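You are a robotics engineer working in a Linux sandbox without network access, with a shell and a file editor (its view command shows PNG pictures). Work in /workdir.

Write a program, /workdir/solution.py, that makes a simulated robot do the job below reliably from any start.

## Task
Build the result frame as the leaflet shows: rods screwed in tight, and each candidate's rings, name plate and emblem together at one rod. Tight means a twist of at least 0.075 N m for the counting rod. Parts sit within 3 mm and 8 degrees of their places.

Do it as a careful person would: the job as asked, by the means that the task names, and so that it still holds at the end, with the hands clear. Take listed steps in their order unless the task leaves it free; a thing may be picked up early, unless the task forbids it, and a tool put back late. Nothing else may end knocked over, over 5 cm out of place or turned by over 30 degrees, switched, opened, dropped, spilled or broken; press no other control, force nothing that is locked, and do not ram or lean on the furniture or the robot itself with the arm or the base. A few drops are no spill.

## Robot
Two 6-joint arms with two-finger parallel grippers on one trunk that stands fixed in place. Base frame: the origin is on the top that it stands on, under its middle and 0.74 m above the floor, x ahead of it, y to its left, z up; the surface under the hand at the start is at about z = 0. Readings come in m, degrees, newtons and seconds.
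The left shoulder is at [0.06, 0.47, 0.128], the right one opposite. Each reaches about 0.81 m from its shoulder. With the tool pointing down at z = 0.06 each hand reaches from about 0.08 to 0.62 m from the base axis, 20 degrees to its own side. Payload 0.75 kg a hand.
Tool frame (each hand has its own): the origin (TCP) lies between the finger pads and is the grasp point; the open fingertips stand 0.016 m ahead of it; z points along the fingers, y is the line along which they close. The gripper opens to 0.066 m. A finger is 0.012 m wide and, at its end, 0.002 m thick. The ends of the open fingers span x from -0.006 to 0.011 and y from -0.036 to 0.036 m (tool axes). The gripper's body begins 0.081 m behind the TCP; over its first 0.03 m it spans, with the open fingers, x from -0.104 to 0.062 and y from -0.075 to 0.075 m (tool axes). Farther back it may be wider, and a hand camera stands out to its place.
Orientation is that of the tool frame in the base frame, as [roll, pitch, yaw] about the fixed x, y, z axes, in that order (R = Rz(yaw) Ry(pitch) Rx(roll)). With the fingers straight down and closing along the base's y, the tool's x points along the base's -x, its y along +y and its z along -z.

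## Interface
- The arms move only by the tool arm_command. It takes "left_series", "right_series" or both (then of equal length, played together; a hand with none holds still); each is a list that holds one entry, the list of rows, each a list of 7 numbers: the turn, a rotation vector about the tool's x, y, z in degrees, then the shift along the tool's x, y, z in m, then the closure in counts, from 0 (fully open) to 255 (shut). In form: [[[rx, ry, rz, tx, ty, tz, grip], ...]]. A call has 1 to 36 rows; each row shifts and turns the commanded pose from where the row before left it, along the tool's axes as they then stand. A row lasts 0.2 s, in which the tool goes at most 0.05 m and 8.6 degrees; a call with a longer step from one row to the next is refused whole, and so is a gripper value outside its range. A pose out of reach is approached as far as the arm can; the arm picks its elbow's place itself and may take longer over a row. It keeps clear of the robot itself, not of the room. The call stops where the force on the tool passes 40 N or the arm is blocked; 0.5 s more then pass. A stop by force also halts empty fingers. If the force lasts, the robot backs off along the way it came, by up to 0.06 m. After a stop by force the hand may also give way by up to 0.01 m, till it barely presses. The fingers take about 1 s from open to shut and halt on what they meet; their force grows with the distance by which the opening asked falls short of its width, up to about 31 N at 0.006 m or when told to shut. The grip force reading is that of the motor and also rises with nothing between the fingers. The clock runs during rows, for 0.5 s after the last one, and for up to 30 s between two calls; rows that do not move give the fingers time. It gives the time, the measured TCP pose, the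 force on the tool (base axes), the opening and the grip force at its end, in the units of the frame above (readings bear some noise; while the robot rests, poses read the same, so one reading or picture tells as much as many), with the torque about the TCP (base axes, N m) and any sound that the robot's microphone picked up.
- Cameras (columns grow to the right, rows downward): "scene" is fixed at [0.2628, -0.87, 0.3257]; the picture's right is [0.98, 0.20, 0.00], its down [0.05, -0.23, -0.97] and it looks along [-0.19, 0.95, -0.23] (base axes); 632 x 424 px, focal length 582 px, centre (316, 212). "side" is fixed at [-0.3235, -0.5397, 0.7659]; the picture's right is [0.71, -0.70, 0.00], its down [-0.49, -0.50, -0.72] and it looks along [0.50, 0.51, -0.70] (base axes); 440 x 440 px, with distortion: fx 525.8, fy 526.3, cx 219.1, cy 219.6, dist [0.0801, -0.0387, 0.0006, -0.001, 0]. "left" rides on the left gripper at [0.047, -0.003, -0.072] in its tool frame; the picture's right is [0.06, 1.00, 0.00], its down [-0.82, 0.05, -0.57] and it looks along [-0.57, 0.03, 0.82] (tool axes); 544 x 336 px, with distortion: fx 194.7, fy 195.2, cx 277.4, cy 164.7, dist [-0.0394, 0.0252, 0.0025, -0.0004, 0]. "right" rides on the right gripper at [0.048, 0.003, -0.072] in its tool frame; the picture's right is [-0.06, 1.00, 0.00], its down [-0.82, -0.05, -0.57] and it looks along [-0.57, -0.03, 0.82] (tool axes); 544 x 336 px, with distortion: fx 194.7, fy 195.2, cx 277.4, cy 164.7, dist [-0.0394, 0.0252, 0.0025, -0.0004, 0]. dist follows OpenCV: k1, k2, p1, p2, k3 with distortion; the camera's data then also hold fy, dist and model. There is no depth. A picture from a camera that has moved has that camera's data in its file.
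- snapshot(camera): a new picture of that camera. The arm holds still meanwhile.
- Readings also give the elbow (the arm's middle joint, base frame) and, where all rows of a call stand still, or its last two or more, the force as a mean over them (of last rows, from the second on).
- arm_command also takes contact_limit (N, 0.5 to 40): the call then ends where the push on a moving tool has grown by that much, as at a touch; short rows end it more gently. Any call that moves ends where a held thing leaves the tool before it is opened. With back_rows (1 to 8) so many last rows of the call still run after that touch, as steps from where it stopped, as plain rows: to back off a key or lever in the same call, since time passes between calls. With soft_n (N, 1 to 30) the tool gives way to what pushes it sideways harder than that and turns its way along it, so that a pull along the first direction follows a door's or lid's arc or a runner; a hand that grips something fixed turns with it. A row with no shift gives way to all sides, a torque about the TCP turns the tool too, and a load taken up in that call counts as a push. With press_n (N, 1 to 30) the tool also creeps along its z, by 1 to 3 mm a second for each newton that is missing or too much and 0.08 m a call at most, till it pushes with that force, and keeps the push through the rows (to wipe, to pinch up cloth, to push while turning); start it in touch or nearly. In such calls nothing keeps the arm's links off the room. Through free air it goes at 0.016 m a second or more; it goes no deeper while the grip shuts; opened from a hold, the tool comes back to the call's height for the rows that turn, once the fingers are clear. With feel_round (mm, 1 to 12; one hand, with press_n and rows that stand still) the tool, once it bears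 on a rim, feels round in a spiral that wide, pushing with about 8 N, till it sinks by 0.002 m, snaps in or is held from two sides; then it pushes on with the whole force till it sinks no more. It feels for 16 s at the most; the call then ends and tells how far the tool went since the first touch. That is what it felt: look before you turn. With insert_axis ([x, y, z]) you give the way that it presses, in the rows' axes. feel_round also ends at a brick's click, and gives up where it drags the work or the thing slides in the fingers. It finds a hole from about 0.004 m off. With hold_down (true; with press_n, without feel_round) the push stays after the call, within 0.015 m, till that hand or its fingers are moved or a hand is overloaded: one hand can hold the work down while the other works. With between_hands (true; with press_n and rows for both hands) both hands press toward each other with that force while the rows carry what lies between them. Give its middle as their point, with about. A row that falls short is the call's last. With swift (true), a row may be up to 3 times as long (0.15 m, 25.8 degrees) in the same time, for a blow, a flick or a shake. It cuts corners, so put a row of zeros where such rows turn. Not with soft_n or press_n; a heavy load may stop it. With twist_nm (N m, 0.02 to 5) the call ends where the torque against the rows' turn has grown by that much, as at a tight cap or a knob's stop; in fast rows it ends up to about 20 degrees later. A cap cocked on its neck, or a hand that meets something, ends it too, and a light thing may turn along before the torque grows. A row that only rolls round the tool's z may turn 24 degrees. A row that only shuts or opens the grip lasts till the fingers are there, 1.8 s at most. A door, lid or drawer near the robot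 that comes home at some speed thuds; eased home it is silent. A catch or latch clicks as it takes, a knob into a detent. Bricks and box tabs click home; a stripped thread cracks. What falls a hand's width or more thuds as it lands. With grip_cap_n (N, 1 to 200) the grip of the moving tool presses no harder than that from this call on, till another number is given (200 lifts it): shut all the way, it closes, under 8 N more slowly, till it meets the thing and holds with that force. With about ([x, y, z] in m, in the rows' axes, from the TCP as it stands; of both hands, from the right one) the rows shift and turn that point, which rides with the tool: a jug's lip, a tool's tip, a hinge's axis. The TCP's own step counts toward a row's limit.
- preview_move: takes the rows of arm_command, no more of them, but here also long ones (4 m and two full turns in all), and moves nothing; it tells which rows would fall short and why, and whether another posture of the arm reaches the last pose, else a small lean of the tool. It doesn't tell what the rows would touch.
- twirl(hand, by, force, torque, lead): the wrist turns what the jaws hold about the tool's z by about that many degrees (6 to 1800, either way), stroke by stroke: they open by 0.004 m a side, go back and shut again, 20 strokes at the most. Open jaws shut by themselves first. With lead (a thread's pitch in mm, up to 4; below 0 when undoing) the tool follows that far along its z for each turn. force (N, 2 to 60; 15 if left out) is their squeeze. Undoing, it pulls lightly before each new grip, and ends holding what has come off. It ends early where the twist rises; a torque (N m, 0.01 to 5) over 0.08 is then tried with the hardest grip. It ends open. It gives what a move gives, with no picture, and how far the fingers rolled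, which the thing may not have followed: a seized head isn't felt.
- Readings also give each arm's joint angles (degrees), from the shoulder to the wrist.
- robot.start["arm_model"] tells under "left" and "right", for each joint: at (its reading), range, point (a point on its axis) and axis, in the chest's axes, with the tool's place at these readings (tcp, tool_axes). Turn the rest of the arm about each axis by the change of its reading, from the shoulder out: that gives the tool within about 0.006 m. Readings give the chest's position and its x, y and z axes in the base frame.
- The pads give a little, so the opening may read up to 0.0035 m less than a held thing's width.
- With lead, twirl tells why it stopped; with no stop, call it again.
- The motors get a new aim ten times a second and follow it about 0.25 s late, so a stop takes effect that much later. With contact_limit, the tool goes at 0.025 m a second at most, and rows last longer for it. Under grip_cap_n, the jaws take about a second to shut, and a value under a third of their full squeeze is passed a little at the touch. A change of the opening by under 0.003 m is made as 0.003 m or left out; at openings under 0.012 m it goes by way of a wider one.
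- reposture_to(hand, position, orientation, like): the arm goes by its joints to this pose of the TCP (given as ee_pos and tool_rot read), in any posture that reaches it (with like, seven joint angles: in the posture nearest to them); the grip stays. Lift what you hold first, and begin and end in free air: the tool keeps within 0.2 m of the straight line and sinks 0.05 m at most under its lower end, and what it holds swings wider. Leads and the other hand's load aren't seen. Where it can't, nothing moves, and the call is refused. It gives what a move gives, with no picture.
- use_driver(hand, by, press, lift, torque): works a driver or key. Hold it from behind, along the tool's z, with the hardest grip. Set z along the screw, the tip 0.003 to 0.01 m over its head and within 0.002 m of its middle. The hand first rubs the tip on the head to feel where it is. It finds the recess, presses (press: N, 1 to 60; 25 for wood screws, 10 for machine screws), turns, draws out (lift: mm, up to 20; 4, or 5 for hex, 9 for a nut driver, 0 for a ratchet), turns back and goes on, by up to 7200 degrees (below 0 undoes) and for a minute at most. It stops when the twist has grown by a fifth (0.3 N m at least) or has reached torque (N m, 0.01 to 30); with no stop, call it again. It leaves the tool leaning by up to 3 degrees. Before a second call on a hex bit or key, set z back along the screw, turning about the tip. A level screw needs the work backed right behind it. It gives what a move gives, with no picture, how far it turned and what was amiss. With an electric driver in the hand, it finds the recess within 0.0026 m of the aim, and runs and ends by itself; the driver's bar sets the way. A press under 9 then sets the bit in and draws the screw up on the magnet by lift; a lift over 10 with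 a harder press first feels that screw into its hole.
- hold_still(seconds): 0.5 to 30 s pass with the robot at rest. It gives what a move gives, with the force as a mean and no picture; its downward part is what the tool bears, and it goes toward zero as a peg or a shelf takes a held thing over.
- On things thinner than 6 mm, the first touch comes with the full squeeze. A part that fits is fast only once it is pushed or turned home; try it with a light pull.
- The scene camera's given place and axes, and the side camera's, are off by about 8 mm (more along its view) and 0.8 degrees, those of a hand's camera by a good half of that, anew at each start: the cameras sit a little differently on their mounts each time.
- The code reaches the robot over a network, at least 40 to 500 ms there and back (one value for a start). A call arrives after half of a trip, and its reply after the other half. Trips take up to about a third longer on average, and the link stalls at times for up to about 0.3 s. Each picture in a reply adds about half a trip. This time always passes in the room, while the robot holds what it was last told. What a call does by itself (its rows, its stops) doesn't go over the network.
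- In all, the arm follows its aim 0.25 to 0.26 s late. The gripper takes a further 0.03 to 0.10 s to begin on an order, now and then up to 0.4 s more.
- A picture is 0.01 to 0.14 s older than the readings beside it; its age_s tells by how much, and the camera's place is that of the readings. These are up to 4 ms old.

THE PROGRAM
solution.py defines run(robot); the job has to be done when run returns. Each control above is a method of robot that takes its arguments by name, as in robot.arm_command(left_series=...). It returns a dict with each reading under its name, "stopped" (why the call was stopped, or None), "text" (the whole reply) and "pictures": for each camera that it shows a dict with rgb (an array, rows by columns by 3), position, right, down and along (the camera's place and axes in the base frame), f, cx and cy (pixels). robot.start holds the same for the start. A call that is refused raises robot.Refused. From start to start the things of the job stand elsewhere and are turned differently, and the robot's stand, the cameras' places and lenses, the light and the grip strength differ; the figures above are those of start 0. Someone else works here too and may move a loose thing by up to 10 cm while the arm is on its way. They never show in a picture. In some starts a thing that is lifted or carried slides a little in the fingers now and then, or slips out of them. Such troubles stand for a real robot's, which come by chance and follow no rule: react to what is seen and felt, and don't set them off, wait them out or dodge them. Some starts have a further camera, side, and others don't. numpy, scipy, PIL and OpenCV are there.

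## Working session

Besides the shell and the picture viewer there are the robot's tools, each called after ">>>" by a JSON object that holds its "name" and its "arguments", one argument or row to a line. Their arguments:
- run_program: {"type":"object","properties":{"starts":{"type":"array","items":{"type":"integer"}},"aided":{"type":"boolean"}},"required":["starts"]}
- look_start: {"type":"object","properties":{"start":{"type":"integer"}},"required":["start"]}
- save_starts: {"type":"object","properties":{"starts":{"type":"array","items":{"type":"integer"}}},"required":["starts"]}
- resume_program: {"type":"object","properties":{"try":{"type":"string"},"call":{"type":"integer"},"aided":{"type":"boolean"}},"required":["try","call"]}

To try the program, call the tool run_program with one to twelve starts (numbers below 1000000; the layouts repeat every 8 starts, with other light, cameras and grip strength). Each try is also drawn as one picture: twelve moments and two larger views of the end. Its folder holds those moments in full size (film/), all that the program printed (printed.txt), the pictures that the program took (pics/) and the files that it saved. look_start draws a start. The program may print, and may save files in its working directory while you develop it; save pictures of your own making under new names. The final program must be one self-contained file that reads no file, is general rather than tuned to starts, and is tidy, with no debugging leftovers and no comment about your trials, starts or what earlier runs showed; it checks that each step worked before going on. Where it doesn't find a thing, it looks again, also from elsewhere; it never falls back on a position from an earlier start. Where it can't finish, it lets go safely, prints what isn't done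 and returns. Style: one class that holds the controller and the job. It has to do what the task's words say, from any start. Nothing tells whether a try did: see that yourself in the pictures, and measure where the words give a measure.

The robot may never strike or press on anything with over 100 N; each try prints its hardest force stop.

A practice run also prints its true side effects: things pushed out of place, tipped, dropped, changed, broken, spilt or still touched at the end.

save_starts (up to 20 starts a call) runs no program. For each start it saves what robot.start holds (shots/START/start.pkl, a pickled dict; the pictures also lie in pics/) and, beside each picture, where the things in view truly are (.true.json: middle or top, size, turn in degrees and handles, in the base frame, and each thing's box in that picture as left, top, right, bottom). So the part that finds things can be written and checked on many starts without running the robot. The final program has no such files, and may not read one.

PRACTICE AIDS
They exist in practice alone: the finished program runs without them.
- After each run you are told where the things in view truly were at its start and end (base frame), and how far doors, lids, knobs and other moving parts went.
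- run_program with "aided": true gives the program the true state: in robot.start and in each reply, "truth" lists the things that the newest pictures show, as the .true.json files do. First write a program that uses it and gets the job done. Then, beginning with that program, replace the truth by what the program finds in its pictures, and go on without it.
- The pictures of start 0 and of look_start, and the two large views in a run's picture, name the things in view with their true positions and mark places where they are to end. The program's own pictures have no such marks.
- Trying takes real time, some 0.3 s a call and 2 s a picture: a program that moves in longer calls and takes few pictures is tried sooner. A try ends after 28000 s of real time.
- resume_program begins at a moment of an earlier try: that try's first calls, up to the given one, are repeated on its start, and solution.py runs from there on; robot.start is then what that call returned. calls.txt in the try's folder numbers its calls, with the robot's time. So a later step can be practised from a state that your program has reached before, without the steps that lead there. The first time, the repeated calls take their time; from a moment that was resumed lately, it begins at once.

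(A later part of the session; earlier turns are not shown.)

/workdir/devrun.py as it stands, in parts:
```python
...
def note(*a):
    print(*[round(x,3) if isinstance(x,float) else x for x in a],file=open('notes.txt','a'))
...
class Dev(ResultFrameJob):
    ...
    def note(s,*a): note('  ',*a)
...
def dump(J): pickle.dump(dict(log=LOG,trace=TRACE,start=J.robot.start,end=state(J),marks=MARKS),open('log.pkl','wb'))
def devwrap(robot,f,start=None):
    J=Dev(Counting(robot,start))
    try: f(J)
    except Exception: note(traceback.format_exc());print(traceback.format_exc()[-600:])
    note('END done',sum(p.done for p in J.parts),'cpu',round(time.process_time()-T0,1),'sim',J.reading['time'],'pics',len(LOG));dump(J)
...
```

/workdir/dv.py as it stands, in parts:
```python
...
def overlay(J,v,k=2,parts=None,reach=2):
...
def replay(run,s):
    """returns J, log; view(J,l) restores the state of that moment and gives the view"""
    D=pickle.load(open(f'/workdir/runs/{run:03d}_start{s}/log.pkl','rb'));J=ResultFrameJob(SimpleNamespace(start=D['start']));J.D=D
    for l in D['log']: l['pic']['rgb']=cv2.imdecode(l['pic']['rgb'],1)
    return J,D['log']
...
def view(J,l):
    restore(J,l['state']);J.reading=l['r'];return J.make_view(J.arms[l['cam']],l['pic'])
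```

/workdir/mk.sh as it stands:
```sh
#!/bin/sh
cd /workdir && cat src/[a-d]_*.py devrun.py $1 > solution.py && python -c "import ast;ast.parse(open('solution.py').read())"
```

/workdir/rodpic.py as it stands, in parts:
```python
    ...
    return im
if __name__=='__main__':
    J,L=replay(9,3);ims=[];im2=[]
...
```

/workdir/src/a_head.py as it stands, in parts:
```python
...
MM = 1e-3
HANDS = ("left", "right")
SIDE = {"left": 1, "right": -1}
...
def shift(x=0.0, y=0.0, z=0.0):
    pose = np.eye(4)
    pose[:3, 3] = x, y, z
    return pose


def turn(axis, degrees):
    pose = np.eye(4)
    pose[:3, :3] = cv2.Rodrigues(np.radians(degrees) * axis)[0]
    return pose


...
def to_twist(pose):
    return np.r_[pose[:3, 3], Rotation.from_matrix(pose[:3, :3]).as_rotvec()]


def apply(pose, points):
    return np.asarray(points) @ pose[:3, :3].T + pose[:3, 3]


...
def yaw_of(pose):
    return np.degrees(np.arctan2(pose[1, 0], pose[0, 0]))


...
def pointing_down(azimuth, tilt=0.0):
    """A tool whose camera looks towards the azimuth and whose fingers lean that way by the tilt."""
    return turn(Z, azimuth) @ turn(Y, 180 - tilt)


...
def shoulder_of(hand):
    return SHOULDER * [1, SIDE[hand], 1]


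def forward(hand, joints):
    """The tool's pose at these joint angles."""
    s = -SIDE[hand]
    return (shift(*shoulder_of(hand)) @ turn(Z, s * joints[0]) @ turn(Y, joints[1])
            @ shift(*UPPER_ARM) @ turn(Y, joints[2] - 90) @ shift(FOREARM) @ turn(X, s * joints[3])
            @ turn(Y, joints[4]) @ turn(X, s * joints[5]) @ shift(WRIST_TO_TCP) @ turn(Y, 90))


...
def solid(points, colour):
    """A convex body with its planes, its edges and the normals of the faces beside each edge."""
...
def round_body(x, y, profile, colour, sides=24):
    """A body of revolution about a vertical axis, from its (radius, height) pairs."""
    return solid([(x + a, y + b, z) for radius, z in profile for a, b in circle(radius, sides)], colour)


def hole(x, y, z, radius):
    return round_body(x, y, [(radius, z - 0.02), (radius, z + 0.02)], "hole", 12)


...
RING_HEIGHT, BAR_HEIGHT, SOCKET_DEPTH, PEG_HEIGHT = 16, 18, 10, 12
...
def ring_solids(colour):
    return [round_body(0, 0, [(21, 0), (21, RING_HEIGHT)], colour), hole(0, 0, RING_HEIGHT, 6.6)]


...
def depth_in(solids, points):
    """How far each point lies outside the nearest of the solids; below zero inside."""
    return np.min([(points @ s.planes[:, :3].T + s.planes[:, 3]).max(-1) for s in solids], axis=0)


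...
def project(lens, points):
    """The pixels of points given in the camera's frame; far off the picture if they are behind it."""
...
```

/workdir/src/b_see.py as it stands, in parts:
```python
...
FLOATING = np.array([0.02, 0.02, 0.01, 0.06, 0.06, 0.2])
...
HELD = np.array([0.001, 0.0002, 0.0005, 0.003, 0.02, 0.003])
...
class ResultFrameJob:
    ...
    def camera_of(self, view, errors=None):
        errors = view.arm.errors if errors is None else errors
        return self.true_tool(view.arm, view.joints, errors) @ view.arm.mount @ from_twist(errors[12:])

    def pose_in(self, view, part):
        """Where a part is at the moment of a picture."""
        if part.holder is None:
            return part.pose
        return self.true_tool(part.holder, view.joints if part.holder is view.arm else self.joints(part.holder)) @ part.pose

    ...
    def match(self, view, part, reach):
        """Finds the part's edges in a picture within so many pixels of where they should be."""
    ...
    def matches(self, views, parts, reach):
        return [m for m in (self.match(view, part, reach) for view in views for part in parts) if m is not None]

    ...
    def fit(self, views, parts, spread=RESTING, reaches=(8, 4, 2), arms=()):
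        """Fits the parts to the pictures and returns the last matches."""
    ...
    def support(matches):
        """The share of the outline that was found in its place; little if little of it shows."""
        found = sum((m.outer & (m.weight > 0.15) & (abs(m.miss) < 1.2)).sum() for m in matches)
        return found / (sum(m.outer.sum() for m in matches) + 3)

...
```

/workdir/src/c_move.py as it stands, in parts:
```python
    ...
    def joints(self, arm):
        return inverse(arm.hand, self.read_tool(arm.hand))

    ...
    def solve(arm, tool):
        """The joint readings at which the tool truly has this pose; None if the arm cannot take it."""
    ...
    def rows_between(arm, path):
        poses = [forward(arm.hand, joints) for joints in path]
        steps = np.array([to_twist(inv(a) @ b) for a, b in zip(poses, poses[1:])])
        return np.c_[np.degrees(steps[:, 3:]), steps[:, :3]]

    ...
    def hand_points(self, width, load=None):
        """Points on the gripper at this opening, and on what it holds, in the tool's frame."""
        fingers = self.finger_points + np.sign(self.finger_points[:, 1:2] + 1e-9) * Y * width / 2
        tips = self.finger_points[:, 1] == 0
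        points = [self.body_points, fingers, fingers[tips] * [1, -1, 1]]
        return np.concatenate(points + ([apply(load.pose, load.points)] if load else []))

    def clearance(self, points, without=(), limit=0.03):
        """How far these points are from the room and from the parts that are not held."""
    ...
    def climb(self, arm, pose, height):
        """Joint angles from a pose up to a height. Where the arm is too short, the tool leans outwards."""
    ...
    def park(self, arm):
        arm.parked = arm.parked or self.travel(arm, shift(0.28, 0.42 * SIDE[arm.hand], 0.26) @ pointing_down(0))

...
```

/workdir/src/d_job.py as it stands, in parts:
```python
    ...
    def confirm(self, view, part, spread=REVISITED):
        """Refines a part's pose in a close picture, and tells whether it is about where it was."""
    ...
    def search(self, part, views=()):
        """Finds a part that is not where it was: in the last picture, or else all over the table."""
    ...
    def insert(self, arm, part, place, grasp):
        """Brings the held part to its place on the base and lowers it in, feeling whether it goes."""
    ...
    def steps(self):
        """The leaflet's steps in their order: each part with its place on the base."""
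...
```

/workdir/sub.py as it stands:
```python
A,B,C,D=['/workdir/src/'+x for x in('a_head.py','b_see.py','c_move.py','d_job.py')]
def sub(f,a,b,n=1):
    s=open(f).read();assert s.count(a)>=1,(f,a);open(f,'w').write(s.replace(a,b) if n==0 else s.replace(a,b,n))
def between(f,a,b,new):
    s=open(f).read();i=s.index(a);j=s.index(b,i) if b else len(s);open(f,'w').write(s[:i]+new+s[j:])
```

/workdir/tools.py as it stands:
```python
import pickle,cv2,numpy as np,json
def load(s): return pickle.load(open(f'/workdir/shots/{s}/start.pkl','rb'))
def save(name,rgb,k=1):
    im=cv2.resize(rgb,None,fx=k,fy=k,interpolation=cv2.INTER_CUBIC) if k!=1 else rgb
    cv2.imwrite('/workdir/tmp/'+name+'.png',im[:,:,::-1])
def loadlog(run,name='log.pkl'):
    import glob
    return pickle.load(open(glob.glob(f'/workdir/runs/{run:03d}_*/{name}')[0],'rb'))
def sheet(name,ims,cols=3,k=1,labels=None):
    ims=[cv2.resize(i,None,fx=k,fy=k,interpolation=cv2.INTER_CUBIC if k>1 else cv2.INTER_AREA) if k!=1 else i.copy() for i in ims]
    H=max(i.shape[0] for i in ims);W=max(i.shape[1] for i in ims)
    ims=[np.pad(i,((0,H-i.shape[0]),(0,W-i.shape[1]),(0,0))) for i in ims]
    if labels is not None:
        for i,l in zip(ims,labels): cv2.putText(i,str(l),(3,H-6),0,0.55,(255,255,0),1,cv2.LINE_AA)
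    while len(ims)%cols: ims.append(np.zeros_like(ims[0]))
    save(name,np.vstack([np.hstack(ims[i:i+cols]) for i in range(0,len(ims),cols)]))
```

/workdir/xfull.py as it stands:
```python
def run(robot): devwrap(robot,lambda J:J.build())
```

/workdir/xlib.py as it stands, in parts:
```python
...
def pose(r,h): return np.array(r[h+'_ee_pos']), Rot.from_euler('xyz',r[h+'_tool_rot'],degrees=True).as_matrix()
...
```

```bash
cd /workdir
cat > sm.py <<'EOF'
"""sm.py RUN [start [step...]] : summary of a run's notes"""
import sys,glob,re
run=int(sys.argv[1]);st=sys.argv[2] if len(sys.argv)>2 else '*';want=sys.argv[3:]
for f in sorted(glob.glob(f'/workdir/runs/{run:03d}_start{st}/notes.txt'),key=lambda f:int(re.findall(r'start(\d+)',f)[0])):
    T=re.sub(r' +',' ',open(f).read()).replace('[ ','[').replace('-0. ','0 ').replace('0. ','0 ');B=re.split(r'\n(?=\[\d+\] )','\n'+T)
    if want:
        for b in B:
            if b and b.split(']')[0][1:] in want or (b is B[0] and 'h' in want): print('\n'.join(l[:150] for l in b.split('\n')))
        continue
    o=[];odd=[]
    for b in B:
        m=re.match(r'\[(\d+)\] (.*?) call',b);n=len(re.findall(r'^ press',b,re.M))
        if m: o.append(f"{n}"+('' if b.count(' plan ')==1 else f"p{b.count(' plan ')}")+('|' if m[1] in('2','7','10','12','15','16') else ''))
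        for l in b.split('\n'):
            if re.search('FAIL|NOT |SEARCH|!!|Error|no plan|RELAY|WARN',l): odd.append((f'[{m[1]}]' if m else '')+l[:95].replace(' [0 0 0 0 0 0.]','').replace(' [0 0 0 0 0 -0.]',''))
    sc=re.findall(r'screw (.*)',T)
    print(f.split('/')[3][4:],' '.join(o),(re.findall(r'END (.*)',T) or ['running'])[0],'\n    screw',' ; '.join(sc))
    for l in odd[:12]: print('   ',l)
EOF
python sm.py 15; python sm.py 15 0 10 | head -30
```

```text
start0 2 3 2| 1 1 1 1 4| 1 1 4p2| 0p6 done 11 cpu 47.8 sim 1281.8 pics 88 
    screw 7 180 0.09 0.024 [0.1 0.1] ; 7 105 0.11 0.022 [0.1 0.1] ; 8 150 0.12 0.023 [0.1 0.1 0 0.1 0.1]
    [10] !! 892 left hand out of reach, approached as far as the arm can: row 7 (row 7: the arm would m
    [10] !! 893 left hand out of reach, approached as far as the arm can: row 1 (row 1: the arm would m
    [10] !! 894 left hand out of reach, approached as far as the arm can: row 1 (row 1: the arm would m
    [10] pick FAILED 0.057
    [10] !! 896 left hand out of reach, approached as far as the arm can: row 13 (row 13: the arm would
    [10] #87 ring FAIL 0.47
    [11] !! 947 left hand out of reach, approached as far as the arm can: row 19 (row 19: the arm would
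    [11] !! 948 left hand out of reach, approached as far as the arm can: row 2 (row 2: the arm would m
    [11] !! 949 left hand out of reach, approached as far as the arm can: row 1 (row 1: the arm would m
    [11] pick FAILED 0.057
    [11] !! 952 left hand out of reach, approached as far as the arm can: row 13 (row 13: the arm would
    [11] pick FAILED 0.057
start3 2 2 2| 1 1 1 2 1| 8 1 4| 2 1| 1 3 1| 1| 1 1 5 done 20 cpu 52.3 sim 1531.8 pics 122 
    screw 7 75 0.09 0.032 [0.1 0.1] ; 7 105 0.09 0.023 [0.1 0.1] ; 7 75 0.09 0.027 [0.1 0.1]
    [9] #81 ring FAIL 0.43
[10] green ring call 889 t 1112
 plan left tilt 0 az -1 -33 score 14.0 at [176.3 386.5 0 ] cpu 1.2
 !! 892 left hand out of reach, approached as far as the arm can: row 7 (row 7: the arm would meet the robot's body; short by 0.015 m and 0.0 degrees)
 !! 893 left hand out of reach, approached as far as the arm can: row 1 (row 1: the arm would meet the robot's body; short by 0.01 m and 1.0 degrees)
 !! 894 left hand out of reach, approached as far as the arm can: row 1 (row 1: the arm would meet the robot's body; short by 0.016 m and 1.0 degrees)
 pick FAILED 0.057
 plan left tilt -15 az -31 -3 score 13.9 at [176.3 386.5 0 ] cpu 1.3
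 !! 896 left hand out of reach, approached as far as the arm can: row 13 (row 13: the arm would meet the robot's body; short by 0.012 m and 0.0 degree
 #82 ring 0.95 [-0.2 -0.7 -0.1 0 0 0 ]
 #83 ring* 0.77 [0.6 -0.1 0.2 0 -1.7 0 ]
 #83 base 0.54 [0 -0.1 -0.1 0 0 -0.2]
 press 0.3 of 7.0 n 7 before [-2.5 0.2 4.6] after [1.5 2.3 -1.5] w 39.5
 #84 ring* 0.51 [-1.6 0 -1.1 0 -1.6 0 ]
 #84 base 0.84 [0.1 0 0.1 0 0 0.1]
 press 3.1 of 7.0 n 2 before [-0.6 0.1 4.2] after [-2. 2.1 -3.4] w 39.5
 #85 ring* 0.66 [0.5 0.1 -1. 0 -1.6 0 ]
 #85 base 0.81 [-0.2 0 0 0 0 0 ]
 press 1.6 of 7.0 n 2 before [0.1 0.2 4.6] after [0.3 0.3 -1.6] w 39.5
 #86 ring* 0.73 [0.3 0.1 -0.5 0 -1.1 0 ]
 #86 base 0.81 [0 0.1 -0.1 0 0 0 ]
 press 5.4 of 7.0 n 3 before [0.2 0 4.6] after [-3.8 0.5 -5.6] w 39.5
 lowered [-12.9 5.4 -4.5 1.5 0.9 -1.6] 37.4
 #87 base 0.83 [0.4 0 0 0 0 0 ]
 #87 ring FAIL 0.47 [0 0 0 0 0 0.]
```

```bash
cd /workdir && cat > tmp/p.py <<'EOF'
import sys;sys.path.insert(0,'/workdir')
from dv import *
for s in (3,0):
  J,L=replay(15,s);o=[]
  for i,l in enumerate(L):
    if i<53 or not any(h for _,h,_ in l['state']['parts']) or (i>53 and any(h for _,h,_ in L[i-1]['state']['parts'])): continue
    v=view(J,l);b=J.base.pose=shift(*J.base.pose[:2,3])@turn(Z,yaw_of(J.base.pose))
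    su=J.support(J.fit([v],[J.base],FLOATING,(8,4,3,2,2)));d=to_twist(J.base.pose@inv(b));p=v.arm.load
    g=p.pose;su2=J.support(J.fit([v],[p],HELD*10,(8,4,3,2,2)));tip=(p.pose-g)[:3,3]*1e3
    print(s,i,l['cam'][0],p.kind,v.joints[3:].round(),f'{su:.2f} z {J.base.pose[2,3]*1e3:.1f} tilt',np.degrees(d[3:5]).round(1),f'held {su2:.2f}',tip.round(1),np.degrees(to_twist(p.pose@inv(g))[3:]).round(1))
EOF
python tmp/p.py
```

```text
3 54 l ring [ 4. 60. -1.] 0.75 z -0.2 tilt [ 0.1 -0.1] held 0.92 [-2.5 -0.1  1.3] [-0.2  1.6  0.1]
3 57 l ring [ 0. 71. 17.] 0.76 z 0.1 tilt [-0.1 -0.2] held 0.93 [-2.3 -0.   1.5] [-0.5  2.1  0.2]
3 60 l ring [ 2. 82. 61.] 0.76 z 0.5 tilt [-0.2 -0.1] held 0.73 [-0.5  0.1  0.8] [-1.2  3.9  0.2]
3 63 l ring [ 2. 83. 60.] 0.76 z 0.2 tilt [-0.2 -0.1] held 0.61 [-1.6  0.1  0.8] [-1.   3.8  0.2]
3 67 l ring [ 2. 84.  2.] 0.86 z 0.0 tilt [ 0.  -0.3] held 0.64 [-0.3 -0.   0.6] [-0.7  3.5 -0.1]
3 70 l ring [-24.  84.  93.] 0.87 z -0.6 tilt [-0.1 -0.1] held 0.88 [-1.7  0.   1.8] [-0.1  1.   0.1]
3 80 l ring [ -3.  99. 141.] 0.81 z -0.6 tilt [-0.2  0. ] held 0.94 [-0.7  0.1  1.3] [-0.1  2.   0.2]
3 83 l ring [ -4. 101. 141.] 0.82 z -0.5 tilt [-0.1 -0.1] held 0.90 [-0.6 -0.   1.3] [ 0.4  1.7 -0.2]
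3 89 l ring [-15.  97.  83.] 0.82 z -0.4 tilt [ 0. -0.] held 0.86 [-2.  -0.   1.5] [-0.   1.1 -0. ]
3 93 l ring [-4. 92. 52.] 0.71 z -0.4 tilt [-0.1 -0.1] held 0.84 [-1.4  0.1  1.7] [-0.6  1.9 -0. ]
3 96 l plate [ 44.  16. -48.] 0.74 z 0.9 tilt [-0.2 -0.5] held 0.83 [-1.  -0.  -0.9] [-0.1  0.2  0.1]
3 99 r plate [ -3. 102. -13.] 0.61 z -0.7 tilt [ 0.3 -0.3] held 0.93 [-0.4 -0.  -1. ] [-0.3 -0.1  0.3]
3 104 r plate [ -3.  87. -13.] 0.72 z 0.3 tilt [0.1 0.2] held 0.94 [-2.4  0.  -0.7] [ 0.2 -6.4 -0.4]
3 107 l bar [  3.  89. -12.] 0.72 z -0.4 tilt [ 0.1 -0.5] held 0.87 [-2.  -0.1  0.3] [ 0.  -0.6  0.1]
3 110 r star [  7.  69. -21.] 0.95 z -1.9 tilt [ 0.  -0.3] held 0.84 [ 0.3  0.1 -2.2] [-0.4  0.4 -0.1]
3 113 r tree [  1.  89. -19.] 0.73 z -2.4 tilt [0.4 0. ] held 0.72 [-0.4 -0.1 -1.3] [-0.2 -5.1  0.1]
3 116 r book [ -2.  94. -20.] 0.77 z 0.3 tilt [ 0.2 -0.5] held 0.67 [ 0.1 -0.1 -1.7] [ 0.   0.3 -0. ]
0 59 l ring [  2.  59. -11.] 0.76 z -0.4 tilt [-0.  -0.1] held 0.90 [-0.4  0.2  1.6] [-0.4  2.1 -0. ]
0 62 l ring [  1.  71. -10.] 0.84 z -0.2 tilt [ 0.  -0.2] held 0.89 [-0.6  0.1  1.4] [0.1 2.7 0. ]
0 65 l ring [ -2.  84. -68.] 0.79 z -0.3 tilt [-0.1  0.6] held 0.67 [-0.2  0.1  1.7] [ 0.6  3.8 -0.3]
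0 68 l ring [-3. 84. 82.] 0.89 z 0.0 tilt [-0.  -0.1] held 0.73 [0.3 0.2 1.6] [ 0.6  4.2 -0.1]
0 71 l ring [-3. 84. 67.] 0.85 z 0.2 tilt [-0.1 -0.1] held 0.72 [0.  0.1 1.1] [ 0.6  4.1 -0.2]
0 77 l ring [  16.  105. -113.] 0.75 z -0.1 tilt [0. 0.] held 0.92 [-0.7  0.2  1. ] [-0.2  1.9  0.1]
0 80 l ring [   5.  106. -141.] 0.77 z 0.4 tilt [-0.   0.1] held 0.86 [-0.3  0.2  1.5] [-0.4  2.8 -0. ]
0 83 l ring [ 8. 90. 71.] 0.57 z 1.0 tilt [0.4 0.8] held 0.81 [-3.  -0.1 -0.3] [ -0.1 -13.4  -0.3]
```

```bash
cd /workdir && cat > tmp/p.py <<'EOF'
import sys;sys.path.insert(0,'/workdir')
from dv import *
J,L=replay(15,3);ims=[]
for i in (54,60,70,89):
    v=view(J,L[i]);p=v.arm.load;c=project(v.arm.lens,apply(inv(J.camera_of(v)),apply(J.pose_in(v,p),[0,0,.008])));x,y=c.astype(int)
    v2=SimpleNamespace(**vars(v));im=overlay(J,v,4,[p],3);im=(255*(im/255.)**.7).astype('u1');ims.append(im[4*y-250:4*y+250,4*x-330:4*x+330])
sheet('a',ims,2)
EOF
python tmp/p.py
```

```text
(no output)
```

View /workdir/tmp/a.png

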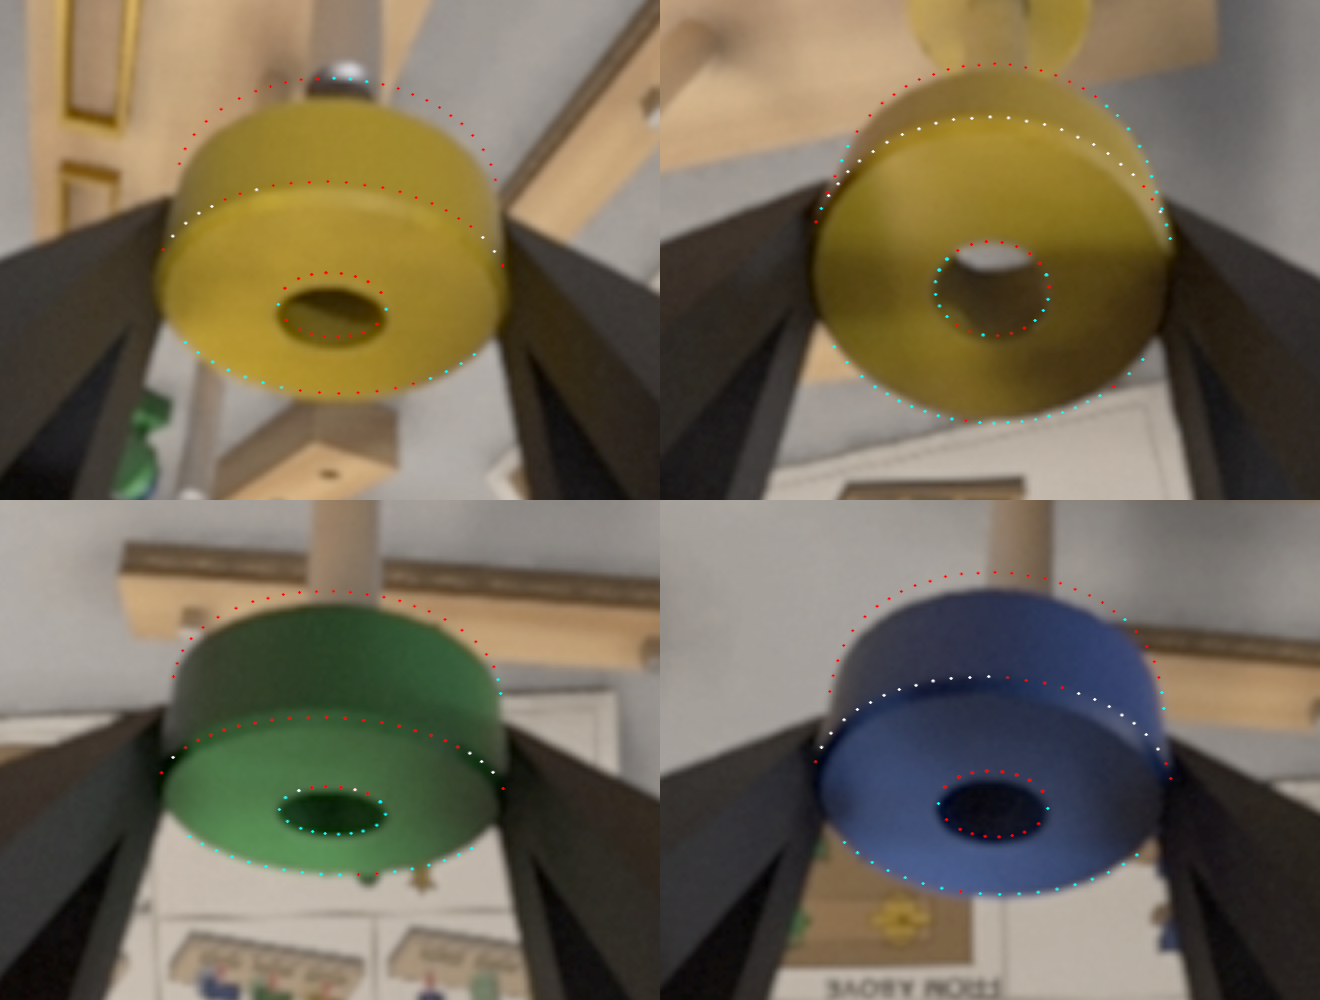

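```bash
cd /workdir && cat > t10.py <<'EOF'
from dv import *
import itertools
def cases(kinds,runs=((15,3),(15,0))):
    out=[]
    for r,s in runs:
        J,L=replay(r,s)
        for i,l in enumerate(L):
            h=[k for k,(_,hh,_) in enumerate(l['state']['parts']) if hh]
            if not h or J.parts[h[0]].kind not in kinds or L[i-1]['state']['parts'][h[0]][1] or (r,s,i)==(15,0,83): continue
            Jc=ResultFrameJob(SimpleNamespace(start=J.D['start']));v=view(Jc,l);p=Jc.parts[h[0]];out.append((Jc,v,p,p.pose,(s,i)))
    return out
def ev(C,mk,spread=HELD*10):
    R=[];Dd=[]
    for J,v,p,g,_ in C:
        p.solids=mk(p.colour);p.pose=g;M=J.fit([v],[p],spread,(8,4,3,2,2));m=M[0]
        R.append(np.mean(np.where(m.weight>.15,np.minimum(m.miss**2,1),1)[m.outer]));Dd.append(np.r_[(p.pose-g)[:3,3]*1e3,np.degrees(to_twist(p.pose@inv(g))[3:])][[0,2,4]])
    return np.mean(R),np.array(Dd)
if __name__=='__main__':
    C=cases(['ring'])
    for R,c,b in itertools.product((20.7,21),(1,1.5,2,2.5),(6.6,7.1)):
        mk=lambda col:[round_body(0,0,[(R-c,0),(R-.366*c,.366*c),(R,c),(R,16-c),(R-.366*c,16-.366*c),(R-c,16)],col,32),hole(0,0,16,b)]
        r,D=ev(C,mk);print(R,c,b,round(r,3),D.mean(0).round(1),D.std(0).round(1))
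EOF
python t10.py
```

```text
20.7 1 6.6 0.204 [ 0.2 -0.9  1.1] [0.7 0.3 0.6]
20.7 1 7.1 0.339 [ 0.4 -1.1  2.3] [0.7 0.4 1.3]
20.7 1.5 6.6 0.195 [ 0.5 -1.5  0.6] [0.6 0.3 0.5]
20.7 1.5 7.1 0.365 [ 0.8 -1.9  2.1] [0.7 0.4 1.8]
20.7 2 6.6 0.217 [ 0.8 -2.2  0.1] [0.6 0.4 0.5]
20.7 2 7.1 0.388 [ 1.1 -2.7  1.8] [0.7 0.6 1.8]
20.7 2.5 6.6 0.259 [ 1.1 -2.9 -0.3] [0.6 0.5 0.5]
20.7 2.5 7.1 0.422 [ 1.4 -3.4  1.4] [0.7 0.7 1.9]
21 1 6.6 0.201 [-0.3  0.1  1.1] [0.7 0.3 0.8]
21 1 7.1 0.293 [-0.2 -0.2  2.2] [0.7 0.4 1.2]
21 1.5 6.6 0.189 [-0.  -0.6  0.6] [0.6 0.3 0.6]
21 1.5 7.1 0.331 [ 0.2 -0.9  1.7] [0.6 0.5 1. ]
21 2 6.6 0.199 [ 0.2 -1.2  0.1] [0.6 0.4 0.4]
21 2 7.1 0.378 [ 0.5 -1.7  1.6] [0.7 0.6 1.7]
21 2.5 6.6 0.231 [ 0.5 -1.9 -0.4] [0.6 0.5 0.4]
21 2.5 7.1 0.414 [ 0.8 -2.4  1.3] [0.7 0.7 1.7]
```

```bash
cd /workdir && cat > tmp/p.py <<'EOF'
import sys;sys.path.insert(0,'/workdir')
from t10 import *
C=cases(['ring'])
for R,c,b in ((21,1.3,6.3),(21,1.3,6.45),(21,1.5,6.45)):
    mk=lambda col:[round_body(0,0,[(R-c,0),(R-.366*c,.366*c),(R,c),(R,16-c),(R-.366*c,16-.366*c),(R-c,16)],col,32),hole(0,0,16,b)]
    r,D=ev(C,mk);print(R,c,b,round(r,3),D.mean(0).round(1),D.std(0).round(1))
J,L=replay(15,3);ims=[]
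for i in (96,99,104,110,113,116):
    v=view(J,L[i]);p=v.arm.load;c=project(v.arm.lens,apply(inv(J.camera_of(v)),apply(J.pose_in(v,p),[0,0,.028])));x,y=c.astype(int)
    im=overlay(J,v,3,[p],3);im=np.pad((255*(im/255.)**.7).astype('u1'),((300,300),(0,0),(0,0)));ims.append(im[3*y+300-290:3*y+300+290,3*x-200:3*x+200])
sheet('a',ims,3)
EOF
python tmp/p.py
```

```text
21 1.3 6.3 0.269 [-0.2 -0.2  0.7] [0.7 0.3 1.9]
21 1.3 6.45 0.224 [-0.2 -0.3  0.9] [0.7 0.3 1.5]
21 1.5 6.45 0.217 [-0.1 -0.6  0.6] [0.7 0.3 1.1]
```

View /workdir/tmp/a.png

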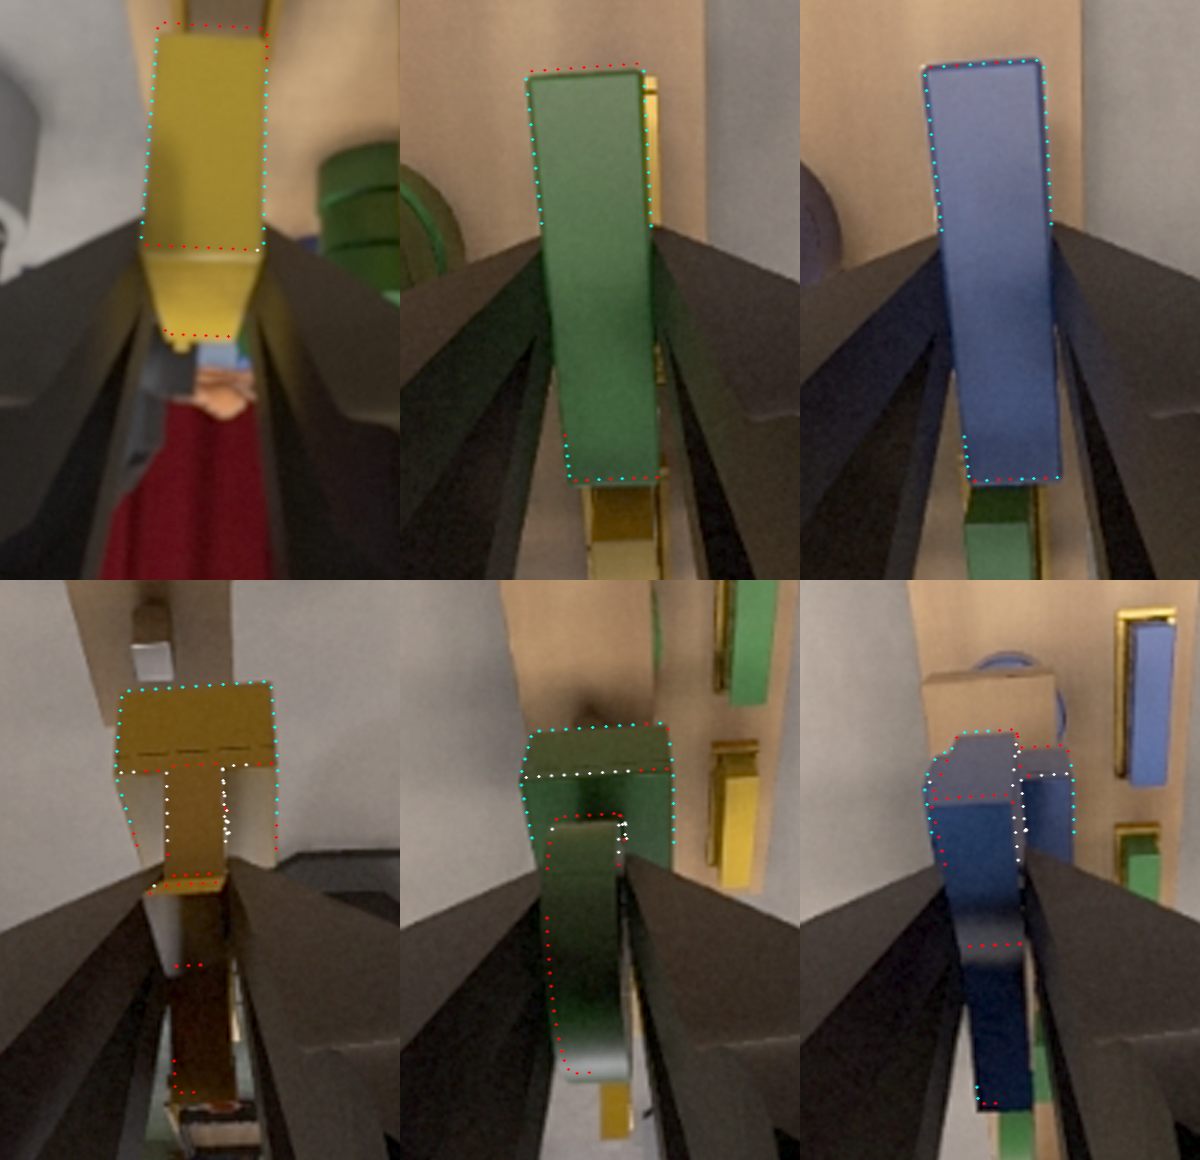

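```bash
cd /workdir && cat > x5.py <<'EOF'
def exp(J):
    rng=np.random.default_rng(1);out=[]
    for a in J.arms.values(): J.park(a)
    for n in range(1500):
        a=J.arms[HANDS[n%2]];s=SIDE[a.hand]
        while True:
            if n%4<2: r,t=rng.uniform(.11,.24),rng.uniform(-2.3,.3);p=[.06+r*np.cos(t),s*(.47+r*np.sin(t)),.02]
            else: p=[rng.uniform(-.03,.2),s*rng.uniform(-.1,.2),rng.choice([.02,.06,.16])]
            T=shift(*p)@pointing_down(rng.uniform(-180,180),rng.choice([0,0,10,20,30,40,-15,-30]));q=J.solve(a,T);up=J.climb(a,T,.26)
            if q is not None and up is not None and J.clearance(apply(T,J.hand_points(.05)))>-.015: break
        q0=J.joints(a);path=list(np.linspace(q0,up[-1],12))+up[-2::-1]
        rows=J.rows_between(a,np.array(path)-q0+a.command)
        try: r=J.robot.r.preview_move(**{a.hand+'_series':[[[*map(float,x),64] for x in rows]]})
        except J.robot.Refused as e: r={'text':'REFUSED '+str(e)}
        out.append((a.hand,np.array(path)-q0+a.command,r['text']))
        if n<3: note(r)
    pickle.dump(out,open('prev.pkl','wb'))
def run(robot): devwrap(robot,exp)
EOF
./mk.sh x5.py
```

```text
(no output)
```

>>> {"name": "run_program", "arguments": {
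  "starts": [0]
}}

```text
start 0: the program ran to its end; ended at 237 s after 1502 calls; force stops 0; side effects: none; picture: runs/016_start0/film.png
truly, at the start (base frame, m): frame base middle [0.18, 0.013, 0.019], turned -89.0 degrees; vote ring middle [0.306, 0.227, 0.008], turned -76.0 degrees; vote ring middle [0.306, 0.299, 0.008], turned -100.0 degrees; vote ring middle [0.26, 0.369, 0.008], turned -105.0 degrees; vote ring middle [0.313, 0.455, 0.008], turned -73.0 degrees; vote ring middle [0.061, 0.147, 0.008], turned -91.0 degrees; name plate middle [-0.007, -0.097, 0.015], turned -74.0 degrees; star emblem middle [0.154, -0.224, 0.032], turned -78.0 degrees; vote ring middle [0.187, 0.228, 0.008], turned -57.0 degrees; vote ring middle [0.173, 0.385, 0.008], turned -88.0 degrees; vote ring middle [0.019, 0.228, 0.008], turned -87.0 degrees; name plate middle [0.025, -0.231, 0.015], turned -56.0 degrees; tree emblem middle [0.087, -0.261, 0.031], turned -91.0 degrees; vote ring middle [0.026, 0.294, 0.008], turned -114.0 degrees; vote ring middle [0.108, 0.31, 0.008], turned -80.0 degrees; name plate middle [0.094, -0.331, 0.015], turned -73.0 degrees
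truly, at the end (base frame, m): frame base middle [0.18, 0.013, 0.019], turned -89.0 degrees; vote ring middle [0.306, 0.227, 0.008], turned -76.0 degrees; vote ring middle [0.306, 0.299, 0.008], turned -100.0 degrees; vote ring middle [0.26, 0.369, 0.008], turned -105.0 degrees; vote ring middle [0.313, 0.455, 0.008], turned -73.0 degrees; vote ring middle [0.061, 0.147, 0.008], turned -91.0 degrees; name plate middle [-0.007, -0.097, 0.015], turned -74.0 degrees; star emblem middle [0.154, -0.224, 0.032], turned -78.0 degrees; vote ring middle [0.187, 0.228, 0.008], turned -57.0 degrees; vote ring middle [0.173, 0.385, 0.008], turned -88.0 degrees; vote ring middle [0.019, 0.228, 0.008], turned -87.0 degrees; name plate middle [0.025, -0.231, 0.015], turned -56.0 degrees; tree emblem middle [0.087, -0.261, 0.031], turned -91.0 degrees; vote ring middle [0.026, 0.294, 0.008], turned -114.0 degrees; vote ring middle [0.108, 0.31, 0.008], turned -80.0 degrees; name plate middle [0.094, -0.331, 0.015], turned -73.0 degrees
```

```bash
cd /workdir && cut -c1-700 runs/016_start0/notes.txt; python - <<'EOF'
import pickle,re,collections
P=pickle.load(open('/workdir/runs/016_start0/prev.pkl','rb'))
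c=collections.Counter(re.sub(r'[-\d.]+','#',t)[:260] for _,_,t in P)
for k,v in c.most_common(8): print(v,k)
EOF
```

```text
{'stopped': None, 'text': "left hand would fall short: row 23, 24 (row 23: the arm would meet the robot's body; short by 0.01 m and 0.0 degrees; no clear posture reaches the last pose from here; it does with the tool turned by [9.0, 11.0, 4.0] degrees about the base axes)", 'left hand would fall short': "row 23, 24 (row 23: the arm would meet the robot's body; short by 0.01 m and 0.0 degrees; no clear posture reaches the last pose from here; it does with the tool turned by [9.0, 11.0, 4.0] degrees about the base axes)", 'pictures': {}}
{'stopped': None, 'text': 'every row is in reach', 'every row is in reach': '', 'pictures': {}}
{'stopped': None, 'text': 'every row is in reach', 'every row is in reach': '', 'pictures': {}}
END done 0 cpu 10.2 sim 7.1 pics 0
1207 every row is in reach
36 right hand would fall short: row #, #, # (row #: the arm would meet the robot's body; short by # m and # degrees; no clear posture reaches the last pose from here; it does with the tool turned by [#, #, #] degrees about the base axes)
35 right hand would fall short: row #, #, #, #, # (row #: the arm would meet the robot's body; short by # m and # degrees; no clear posture reaches the last pose from here)
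32 left hand would fall short: row #, # (row #: the arm would meet the robot's body; short by # m and # degrees; no clear posture reaches the last pose from here; it does with the tool turned by [#, #, #] degrees about the base axes)
30 left hand would fall short: row #, #, # (row #: the arm would meet the robot's body; short by # m and # degrees; no clear posture reaches the last pose from here; it does with the tool turned by [#, #, #] degrees about the base axes)
29 right hand would fall short: row #, # (row #: the arm would meet the robot's body; short by # m and # degrees; no clear posture reaches the last pose from here; it does with the tool turned by [#, #, #] degrees about the base axes)
28 left hand would fall short: row #, #, #, #, # (row #: the arm would meet the robot's body; short by # m and # degrees; no clear posture reaches the last pose from here)
20 right hand would fall short: row # (row #: the arm would meet the robot's body; short by # m and # degrees; no clear posture reaches the last pose from here; it does with the tool turned by [#, #, #] degrees about the base axes)
```

```bash
cd /workdir && cat > tmp/p.py <<'EOF'
import sys,re;sys.path.insert(0,'/workdir')
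from dv import *
P=pickle.load(open('runs/016_start0/prev.pkl','rb'));J=ResultFrameJob(SimpleNamespace(start=load(0)));pts=J.hand_points(.05);R=[]
for n,(h,path,t) in enumerate(P):
    m=re.search(r'\(row (\d+): (.*?); short by ([\d.]+)',t)
    T=forward(h,path[-1])
    if m:
        k=int(m[1]);A,Bq=forward(h,path[k-1]),forward(h,path[k]);f=np.clip(float(m[3])/max(norm(A[:3,3]-Bq[:3,3]),1e-6),0,1);q=path[k]+(path[k-1]-path[k])*f
    else: q=path[-1];k=len(path)
    T=forward(h,q);w=apply(T,pts);d=[depth_in([s],w).min()*1e3 for s in J.room]
    R.append((n%4<2,bool(m),k,q,T,d,h,m and m[2]))
pickle.dump(R,open('tmp/R.pkl','wb'))
import collections;print(collections.Counter((r[0],r[7],r[2]<12) for r in R))
for foot in (True,False):
    for bad in (True,False):
        d=np.array([min(r[5][:2]+r[5][3:]) for r in R if r[0]==foot and r[1]==bad]);print(foot,bad,len(d),np.percentile(d,[0,5,25,50,75,95,100]).round() if len(d) else '')
for r in [r for r in R if r[0] and r[1] and r[2]>=12][:400:12]:
    T=r[4];rel=T[:3,3]-shoulder_of(r[6]);wr=apply(T,[0,0,-.2])-shoulder_of(r[6]);print(r[6][0],'r',round(norm(rel[:2])*1e3),'z',round(T[2,3]*1e3),'wrist r',round(norm(wr[:2])*1e3),r[3].round(),'d',round(min(r[5][3:])))
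EOF
python tmp/p.py
```

```text
Counter({(False, None, False): 728, (True, None, False): 479, (True, "the arm would meet the robot's body", False): 271, (False, "the arm would meet the robot's body", False): 17, (False, "the arm would meet the robot's body", True): 5})
True True 271 [-16.  -8.   3.  11.  18.  31.  47.]
True False 479 [-8. 12. 32. 47. 63. 80. 93.]
False True 22 [-41. -40. -17. -12.  -8.   1.   2.]
False False 728 [-21. -10.  15.  46.  77. 112. 175.]
l r 179 z 49 wrist r 144 [   5.  -30.  156.  -18.   47. -112.] d 20
l r 149 z 90 wrist r 157 [ 23. -34. 148. -11.  69. 115.] d 3
l r 131 z 109 wrist r 166 [  98.  -33.  145.   14.   81. -133.] d 12
r r 146 z 108 wrist r 144 [138. -39. 147. -11.  73.  97.] d 12
l r 155 z 86 wrist r 183 [129. -26. 146. -18.  72. 134.] d 12
r r 170 z 36 wrist r 188 [ 62. -17. 150. -17.  56. -53.] d 25
l r 181 z 66 wrist r 133 [ 77. -33. 158.  36.  54.  82.] d 5
r r 119 z 107 wrist r 183 [ -35.  -27.  145.   17.   87. -148.] d 7
r r 195 z 48 wrist r 123 [  65.  -26.  164.   57.   49. -120.] d 8
r r 170 z 60 wrist r 171 [130. -27. 150.  -0.  57. -69.] d 20
l r 162 z 65 wrist r 141 [118. -34. 154. -12.  56.  66.] d 6
r r 145 z 70 wrist r 169 [ 64. -28. 149.  -8.  67. 139.] d 14
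l r 130 z 102 wrist r 181 [  19.  -26.  146.   20.   83. -140.] d 11
l r 136 z 105 wrist r 169 [ 23. -29. 148. -25.  82. -44.] d 6
l r 149 z 76 wrist r 176 [  35.  -27.  147.    6.   68. -142.] d 17
r r 163 z 57 wrist r 164 [ 52. -28. 151.  -0.  57. 115.] d 12
l r 129 z 104 wrist r 130 [ -7. -42. 149.  -1.  73. 128.] d 4
l r 159 z 81 wrist r 141 [ 95. -33. 155. -33.  67. 117.] d -7
r r 239 z 69 wrist r 120 [ 58. -34. 161.   8.  17. 168.] d -1
l r 152 z 87 wrist r 135 [123. -39. 152. -11.  64.  72.] d -2
r r 116 z 106 wrist r 170 [ -21.  -31.  145.   10.   83. -151.] d 8
r r 167 z 64 wrist r 158 [ 34. -25. 154. -34.  63. 121.] d 7
l r 170 z 47 wrist r 164 [ 13. -25. 153. -20.  54. -74.] d 17
```

```bash
cd /workdir && cat > tmp/p.py <<'EOF'
import sys,re;sys.path.insert(0,'/workdir')
from dv import *
R=[r for r in pickle.load(open('tmp/R.pkl','rb')) if r[0]];J=ResultFrameJob(SimpleNamespace(start=load(0)));pts=J.hand_points(.05)
W=[apply(r[4],pts)-shoulder_of(r[6])*[1,1,0] for r in R];rad=np.array([norm(w[:,:2],axis=1) for w in W]);z=np.array([w[:,2] for w in W]);bad=np.array([r[1] for r in R])
for H in (.08,.10,.12,.14,.17,.2):
    d=np.where(z<H,rad,1).min(1)*1e3
    print(H,'bad',np.percentile(d[bad],[5,25,50,75,95,99,100]).round(),'ok',np.percentile(d[~bad],[0,1,5,25]).round())
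# nearest point in the tool frame for the bad ones
d=np.where(z<.17,rad,1);k=d.argmin(1)
for i in np.flatnonzero(bad&(d.min(1)>.1))[:25]: print((pts[k[i]]*1e3).round(),round(d[i].min()*1e3),round(z[i,k[i]]*1e3),R[i][3].round())
EOF
python tmp/p.py
```

```text
0.08 bad [ 100.  118.  124. 1000. 1000. 1000. 1000.] ok [ 80. 105. 114. 131.]
0.1 bad [ 80.  98. 107. 113. 120. 125. 147.] ok [ 75.  84. 102. 123.]
0.12 bad [ 75.  89.  98. 106. 117. 121. 131.] ok [ 69.  79.  93. 116.]
0.14 bad [ 68.  82.  90.  99. 111. 116. 127.] ok [ 66.  74.  86. 113.]
0.17 bad [ 63.  76.  84.  93. 106. 115. 122.] ok [ 64.  69.  86. 112.]
0.2 bad [ 59.  67.  78.  90. 106. 115. 122.] ok [ 64.  69.  84. 111.]
[ 32. -47. -52.] 105 161 [119. -19. 141. -18.  84. -29.]
[  26.   75. -105.] 103 151 [ 40. -26. 153.  -1.  54.  39.]
[-104.  -24. -140.] 113 126 [135. -25. 155. -42.  41. -90.]
[ 62. -18. -68.] 111 118 [ 36. -16. 149. -10.  61. -24.]
[-26.  75. -79.] 104 119 [ -38.   -6.  148.   36.   67. -146.]
[  26.  -75. -105.] 107 108 [139. -10. 153. -47.  60. 136.]
[ 26. -75. -79.] 116 115 [-22.  -6. 145.  19.  67.  26.]
[-23. -47. -40.] 101 153 [ 113.  -26.  142.    8.   83. -153.]
[ 26. -75. -79.] 100 114 [114. -20. 151.  -1.  50. -64.]
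[-23. -47. -40.] 109 122 [  -8.  -14.  142.   14.   79. -156.]
[-26.  75. -79.] 114 134 [134. -10. 144. -20.  72. 154.]
[ 32. -47. -52.] 101 153 [ 55. -28. 145. -13.  74. -42.]
[-26. -75. -79.] 106 116 [ -35.   -4.  148.   35.   67. -146.]
[ 32. -47. -52.] 101 160 [ 88. -33. 146.  14.  74.  60.]
[ 32.  47. -52.] 109 159 [  2. -18. 140.  15.  84.  29.]
[ 8. 25. 16.] 113 81 [ 28. -15. 139.  -2.  86.  -3.]
[-26.  75. -79.] 101 131 [ 37. -20. 148. -10.  59. 137.]
[  8. -28.  16.] 107 91 [ 94. -17. 139.  -7.  88.  -9.]
[ 32.  47. -52.] 103 159 [114. -27. 143.   9.  76.  38.]
[ 32. -47. -52.] 101 157 [ 30. -27. 143.   8.  77.  30.]
[  26.   75. -105.] 105 95 [  -6.   -9.  155.   52.   54. -137.]
[-2. 28. 16.] 103 81 [ 91. -11. 140. -16.  89. 163.]
[-26. -75. -79.] 110 135 [107. -10. 144. -19.  72. 153.]
[ -26.  -75. -105.] 101 118 [102. -18. 154.  22.  43.  88.]
[ 32.  47. -52.] 107 130 [ 22. -23. 146.   8.  70.  31.]
```

```bash
cd /workdir && python - <<'EOF'
from sub import *
sub(A,'''    return [round_body(0, 0, [(21, 0), (21, RING_HEIGHT)], colour), hole(0, 0, RING_HEIGHT, 6.6)]''',
'''    edge = [(19.6, 0), (20.5, 0.5), (21, 1.4)]
    return [round_body(0, 0, edge + [(radius, RING_HEIGHT - z) for radius, z in edge], colour),
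            hole(0, 0, RING_HEIGHT, 6.6)]''')
EOF
cat > tmp/p.py <<'EOF'
import sys;sys.path.insert(0,'/workdir')
from t10 import *
C=cases(['plate'])
def pl(c):
    return lambda col:[solid([(sx*(7-c*(k!=0)),sy*(28-c*(k!=1)),15+sz*(15-c*(k!=2))) for sx in(-1,1) for sy in(-1,1) for sz in(-1,1) for k in range(3)],col)]
for c in (0,.4,.7,1): r,D=ev(C,pl(c),HELD/2);print('plate',c,round(r,3),D.round(1).tolist())
for kind,f in (('star',star_solids),('tree',tree_solids),('book',book_solids)):
  C=cases([kind])
  for th in (8,9,10):
   for sc in (1,1.02):
    mk=lambda col:f(col)[:1]+[solid(s.points/MM*[th/8,sc,1],col) for s in f(col)[1:]]
    r,D=ev(C,mk,HELD/2);print(kind,th,sc,round(r,3),D.round(1).tolist())
J,L=replay(15,3);ims=[]
for i,k in ((81,9),(91,11),(97,13),(108,16)):
    v=view(J,L[i]);p,place=J.steps()[k];J.confirm(v,J.base);p.pose=J.base.pose@place;print(J.support(J.matches([v],[p],2)))
    ims.append((255*(overlay(J,v,2,[p],2)/255.)**.7).astype('u1')[:500,244:844])
sheet('a',ims,2)
EOF
python tmp/p.py
```

```text
plate 0 0.285 [[-1.1, 0.0, -0.4], [-0.5, -0.2, -0.1], [-0.6, -0.1, -0.4]]
plate 0.4 0.3 [[-0.9, -0.2, -0.2], [-0.7, -0.3, -0.3], [-0.6, -0.2, -0.5]]
plate 0.7 0.29 [[-0.8, -0.1, -0.3], [-0.5, -0.4, -0.3], [-0.5, -0.2, -0.5]]
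plate 1 0.466 [[-0.5, -0.1, -0.2], [-0.4, -0.2, -0.2], [-0.5, -0.2, -0.4]]
star 8 1 0.309 [[0.1, -0.5, 0.9]]
star 8 1.02 0.393 [[0.0, -0.2, 0.2]]
star 9 1 0.312 [[0.1, -0.4, 0.8]]
star 9 1.02 0.391 [[0.0, -0.0, -0.1]]
star 10 1 0.325 [[0.1, -0.4, 0.9]]
star 10 1.02 0.406 [[0.0, -0.1, 0.1]]
tree 8 1 0.467 [[-0.3, -0.1, 0.1]]
tree 8 1.02 0.485 [[-0.3, -0.1, -0.0]]
tree 9 1 0.302 [[-0.3, -0.1, 0.2]]
tree 9 1.02 0.286 [[-0.3, -0.1, 0.1]]
tree 10 1 0.309 [[-0.3, -0.1, 0.2]]
tree 10 1.02 0.27 [[-0.3, -0.1, -0.0]]
book 8 1 0.394 [[-0.1, -0.2, 0.4]]
book 8 1.02 0.367 [[-0.2, -0.2, 0.7]]
book 9 1 0.409 [[-0.2, -0.1, 0.4]]
book 9 1.02 0.462 [[-0.3, -0.2, 0.7]]
book 10 1 0.515 [[-0.2, -0.0, 0.4]]
book 10 1.02 0.539 [[-0.4, -0.1, 0.5]]
0.45454545454545453
0.6097560975609756
0.4782608695652174
0.44
```

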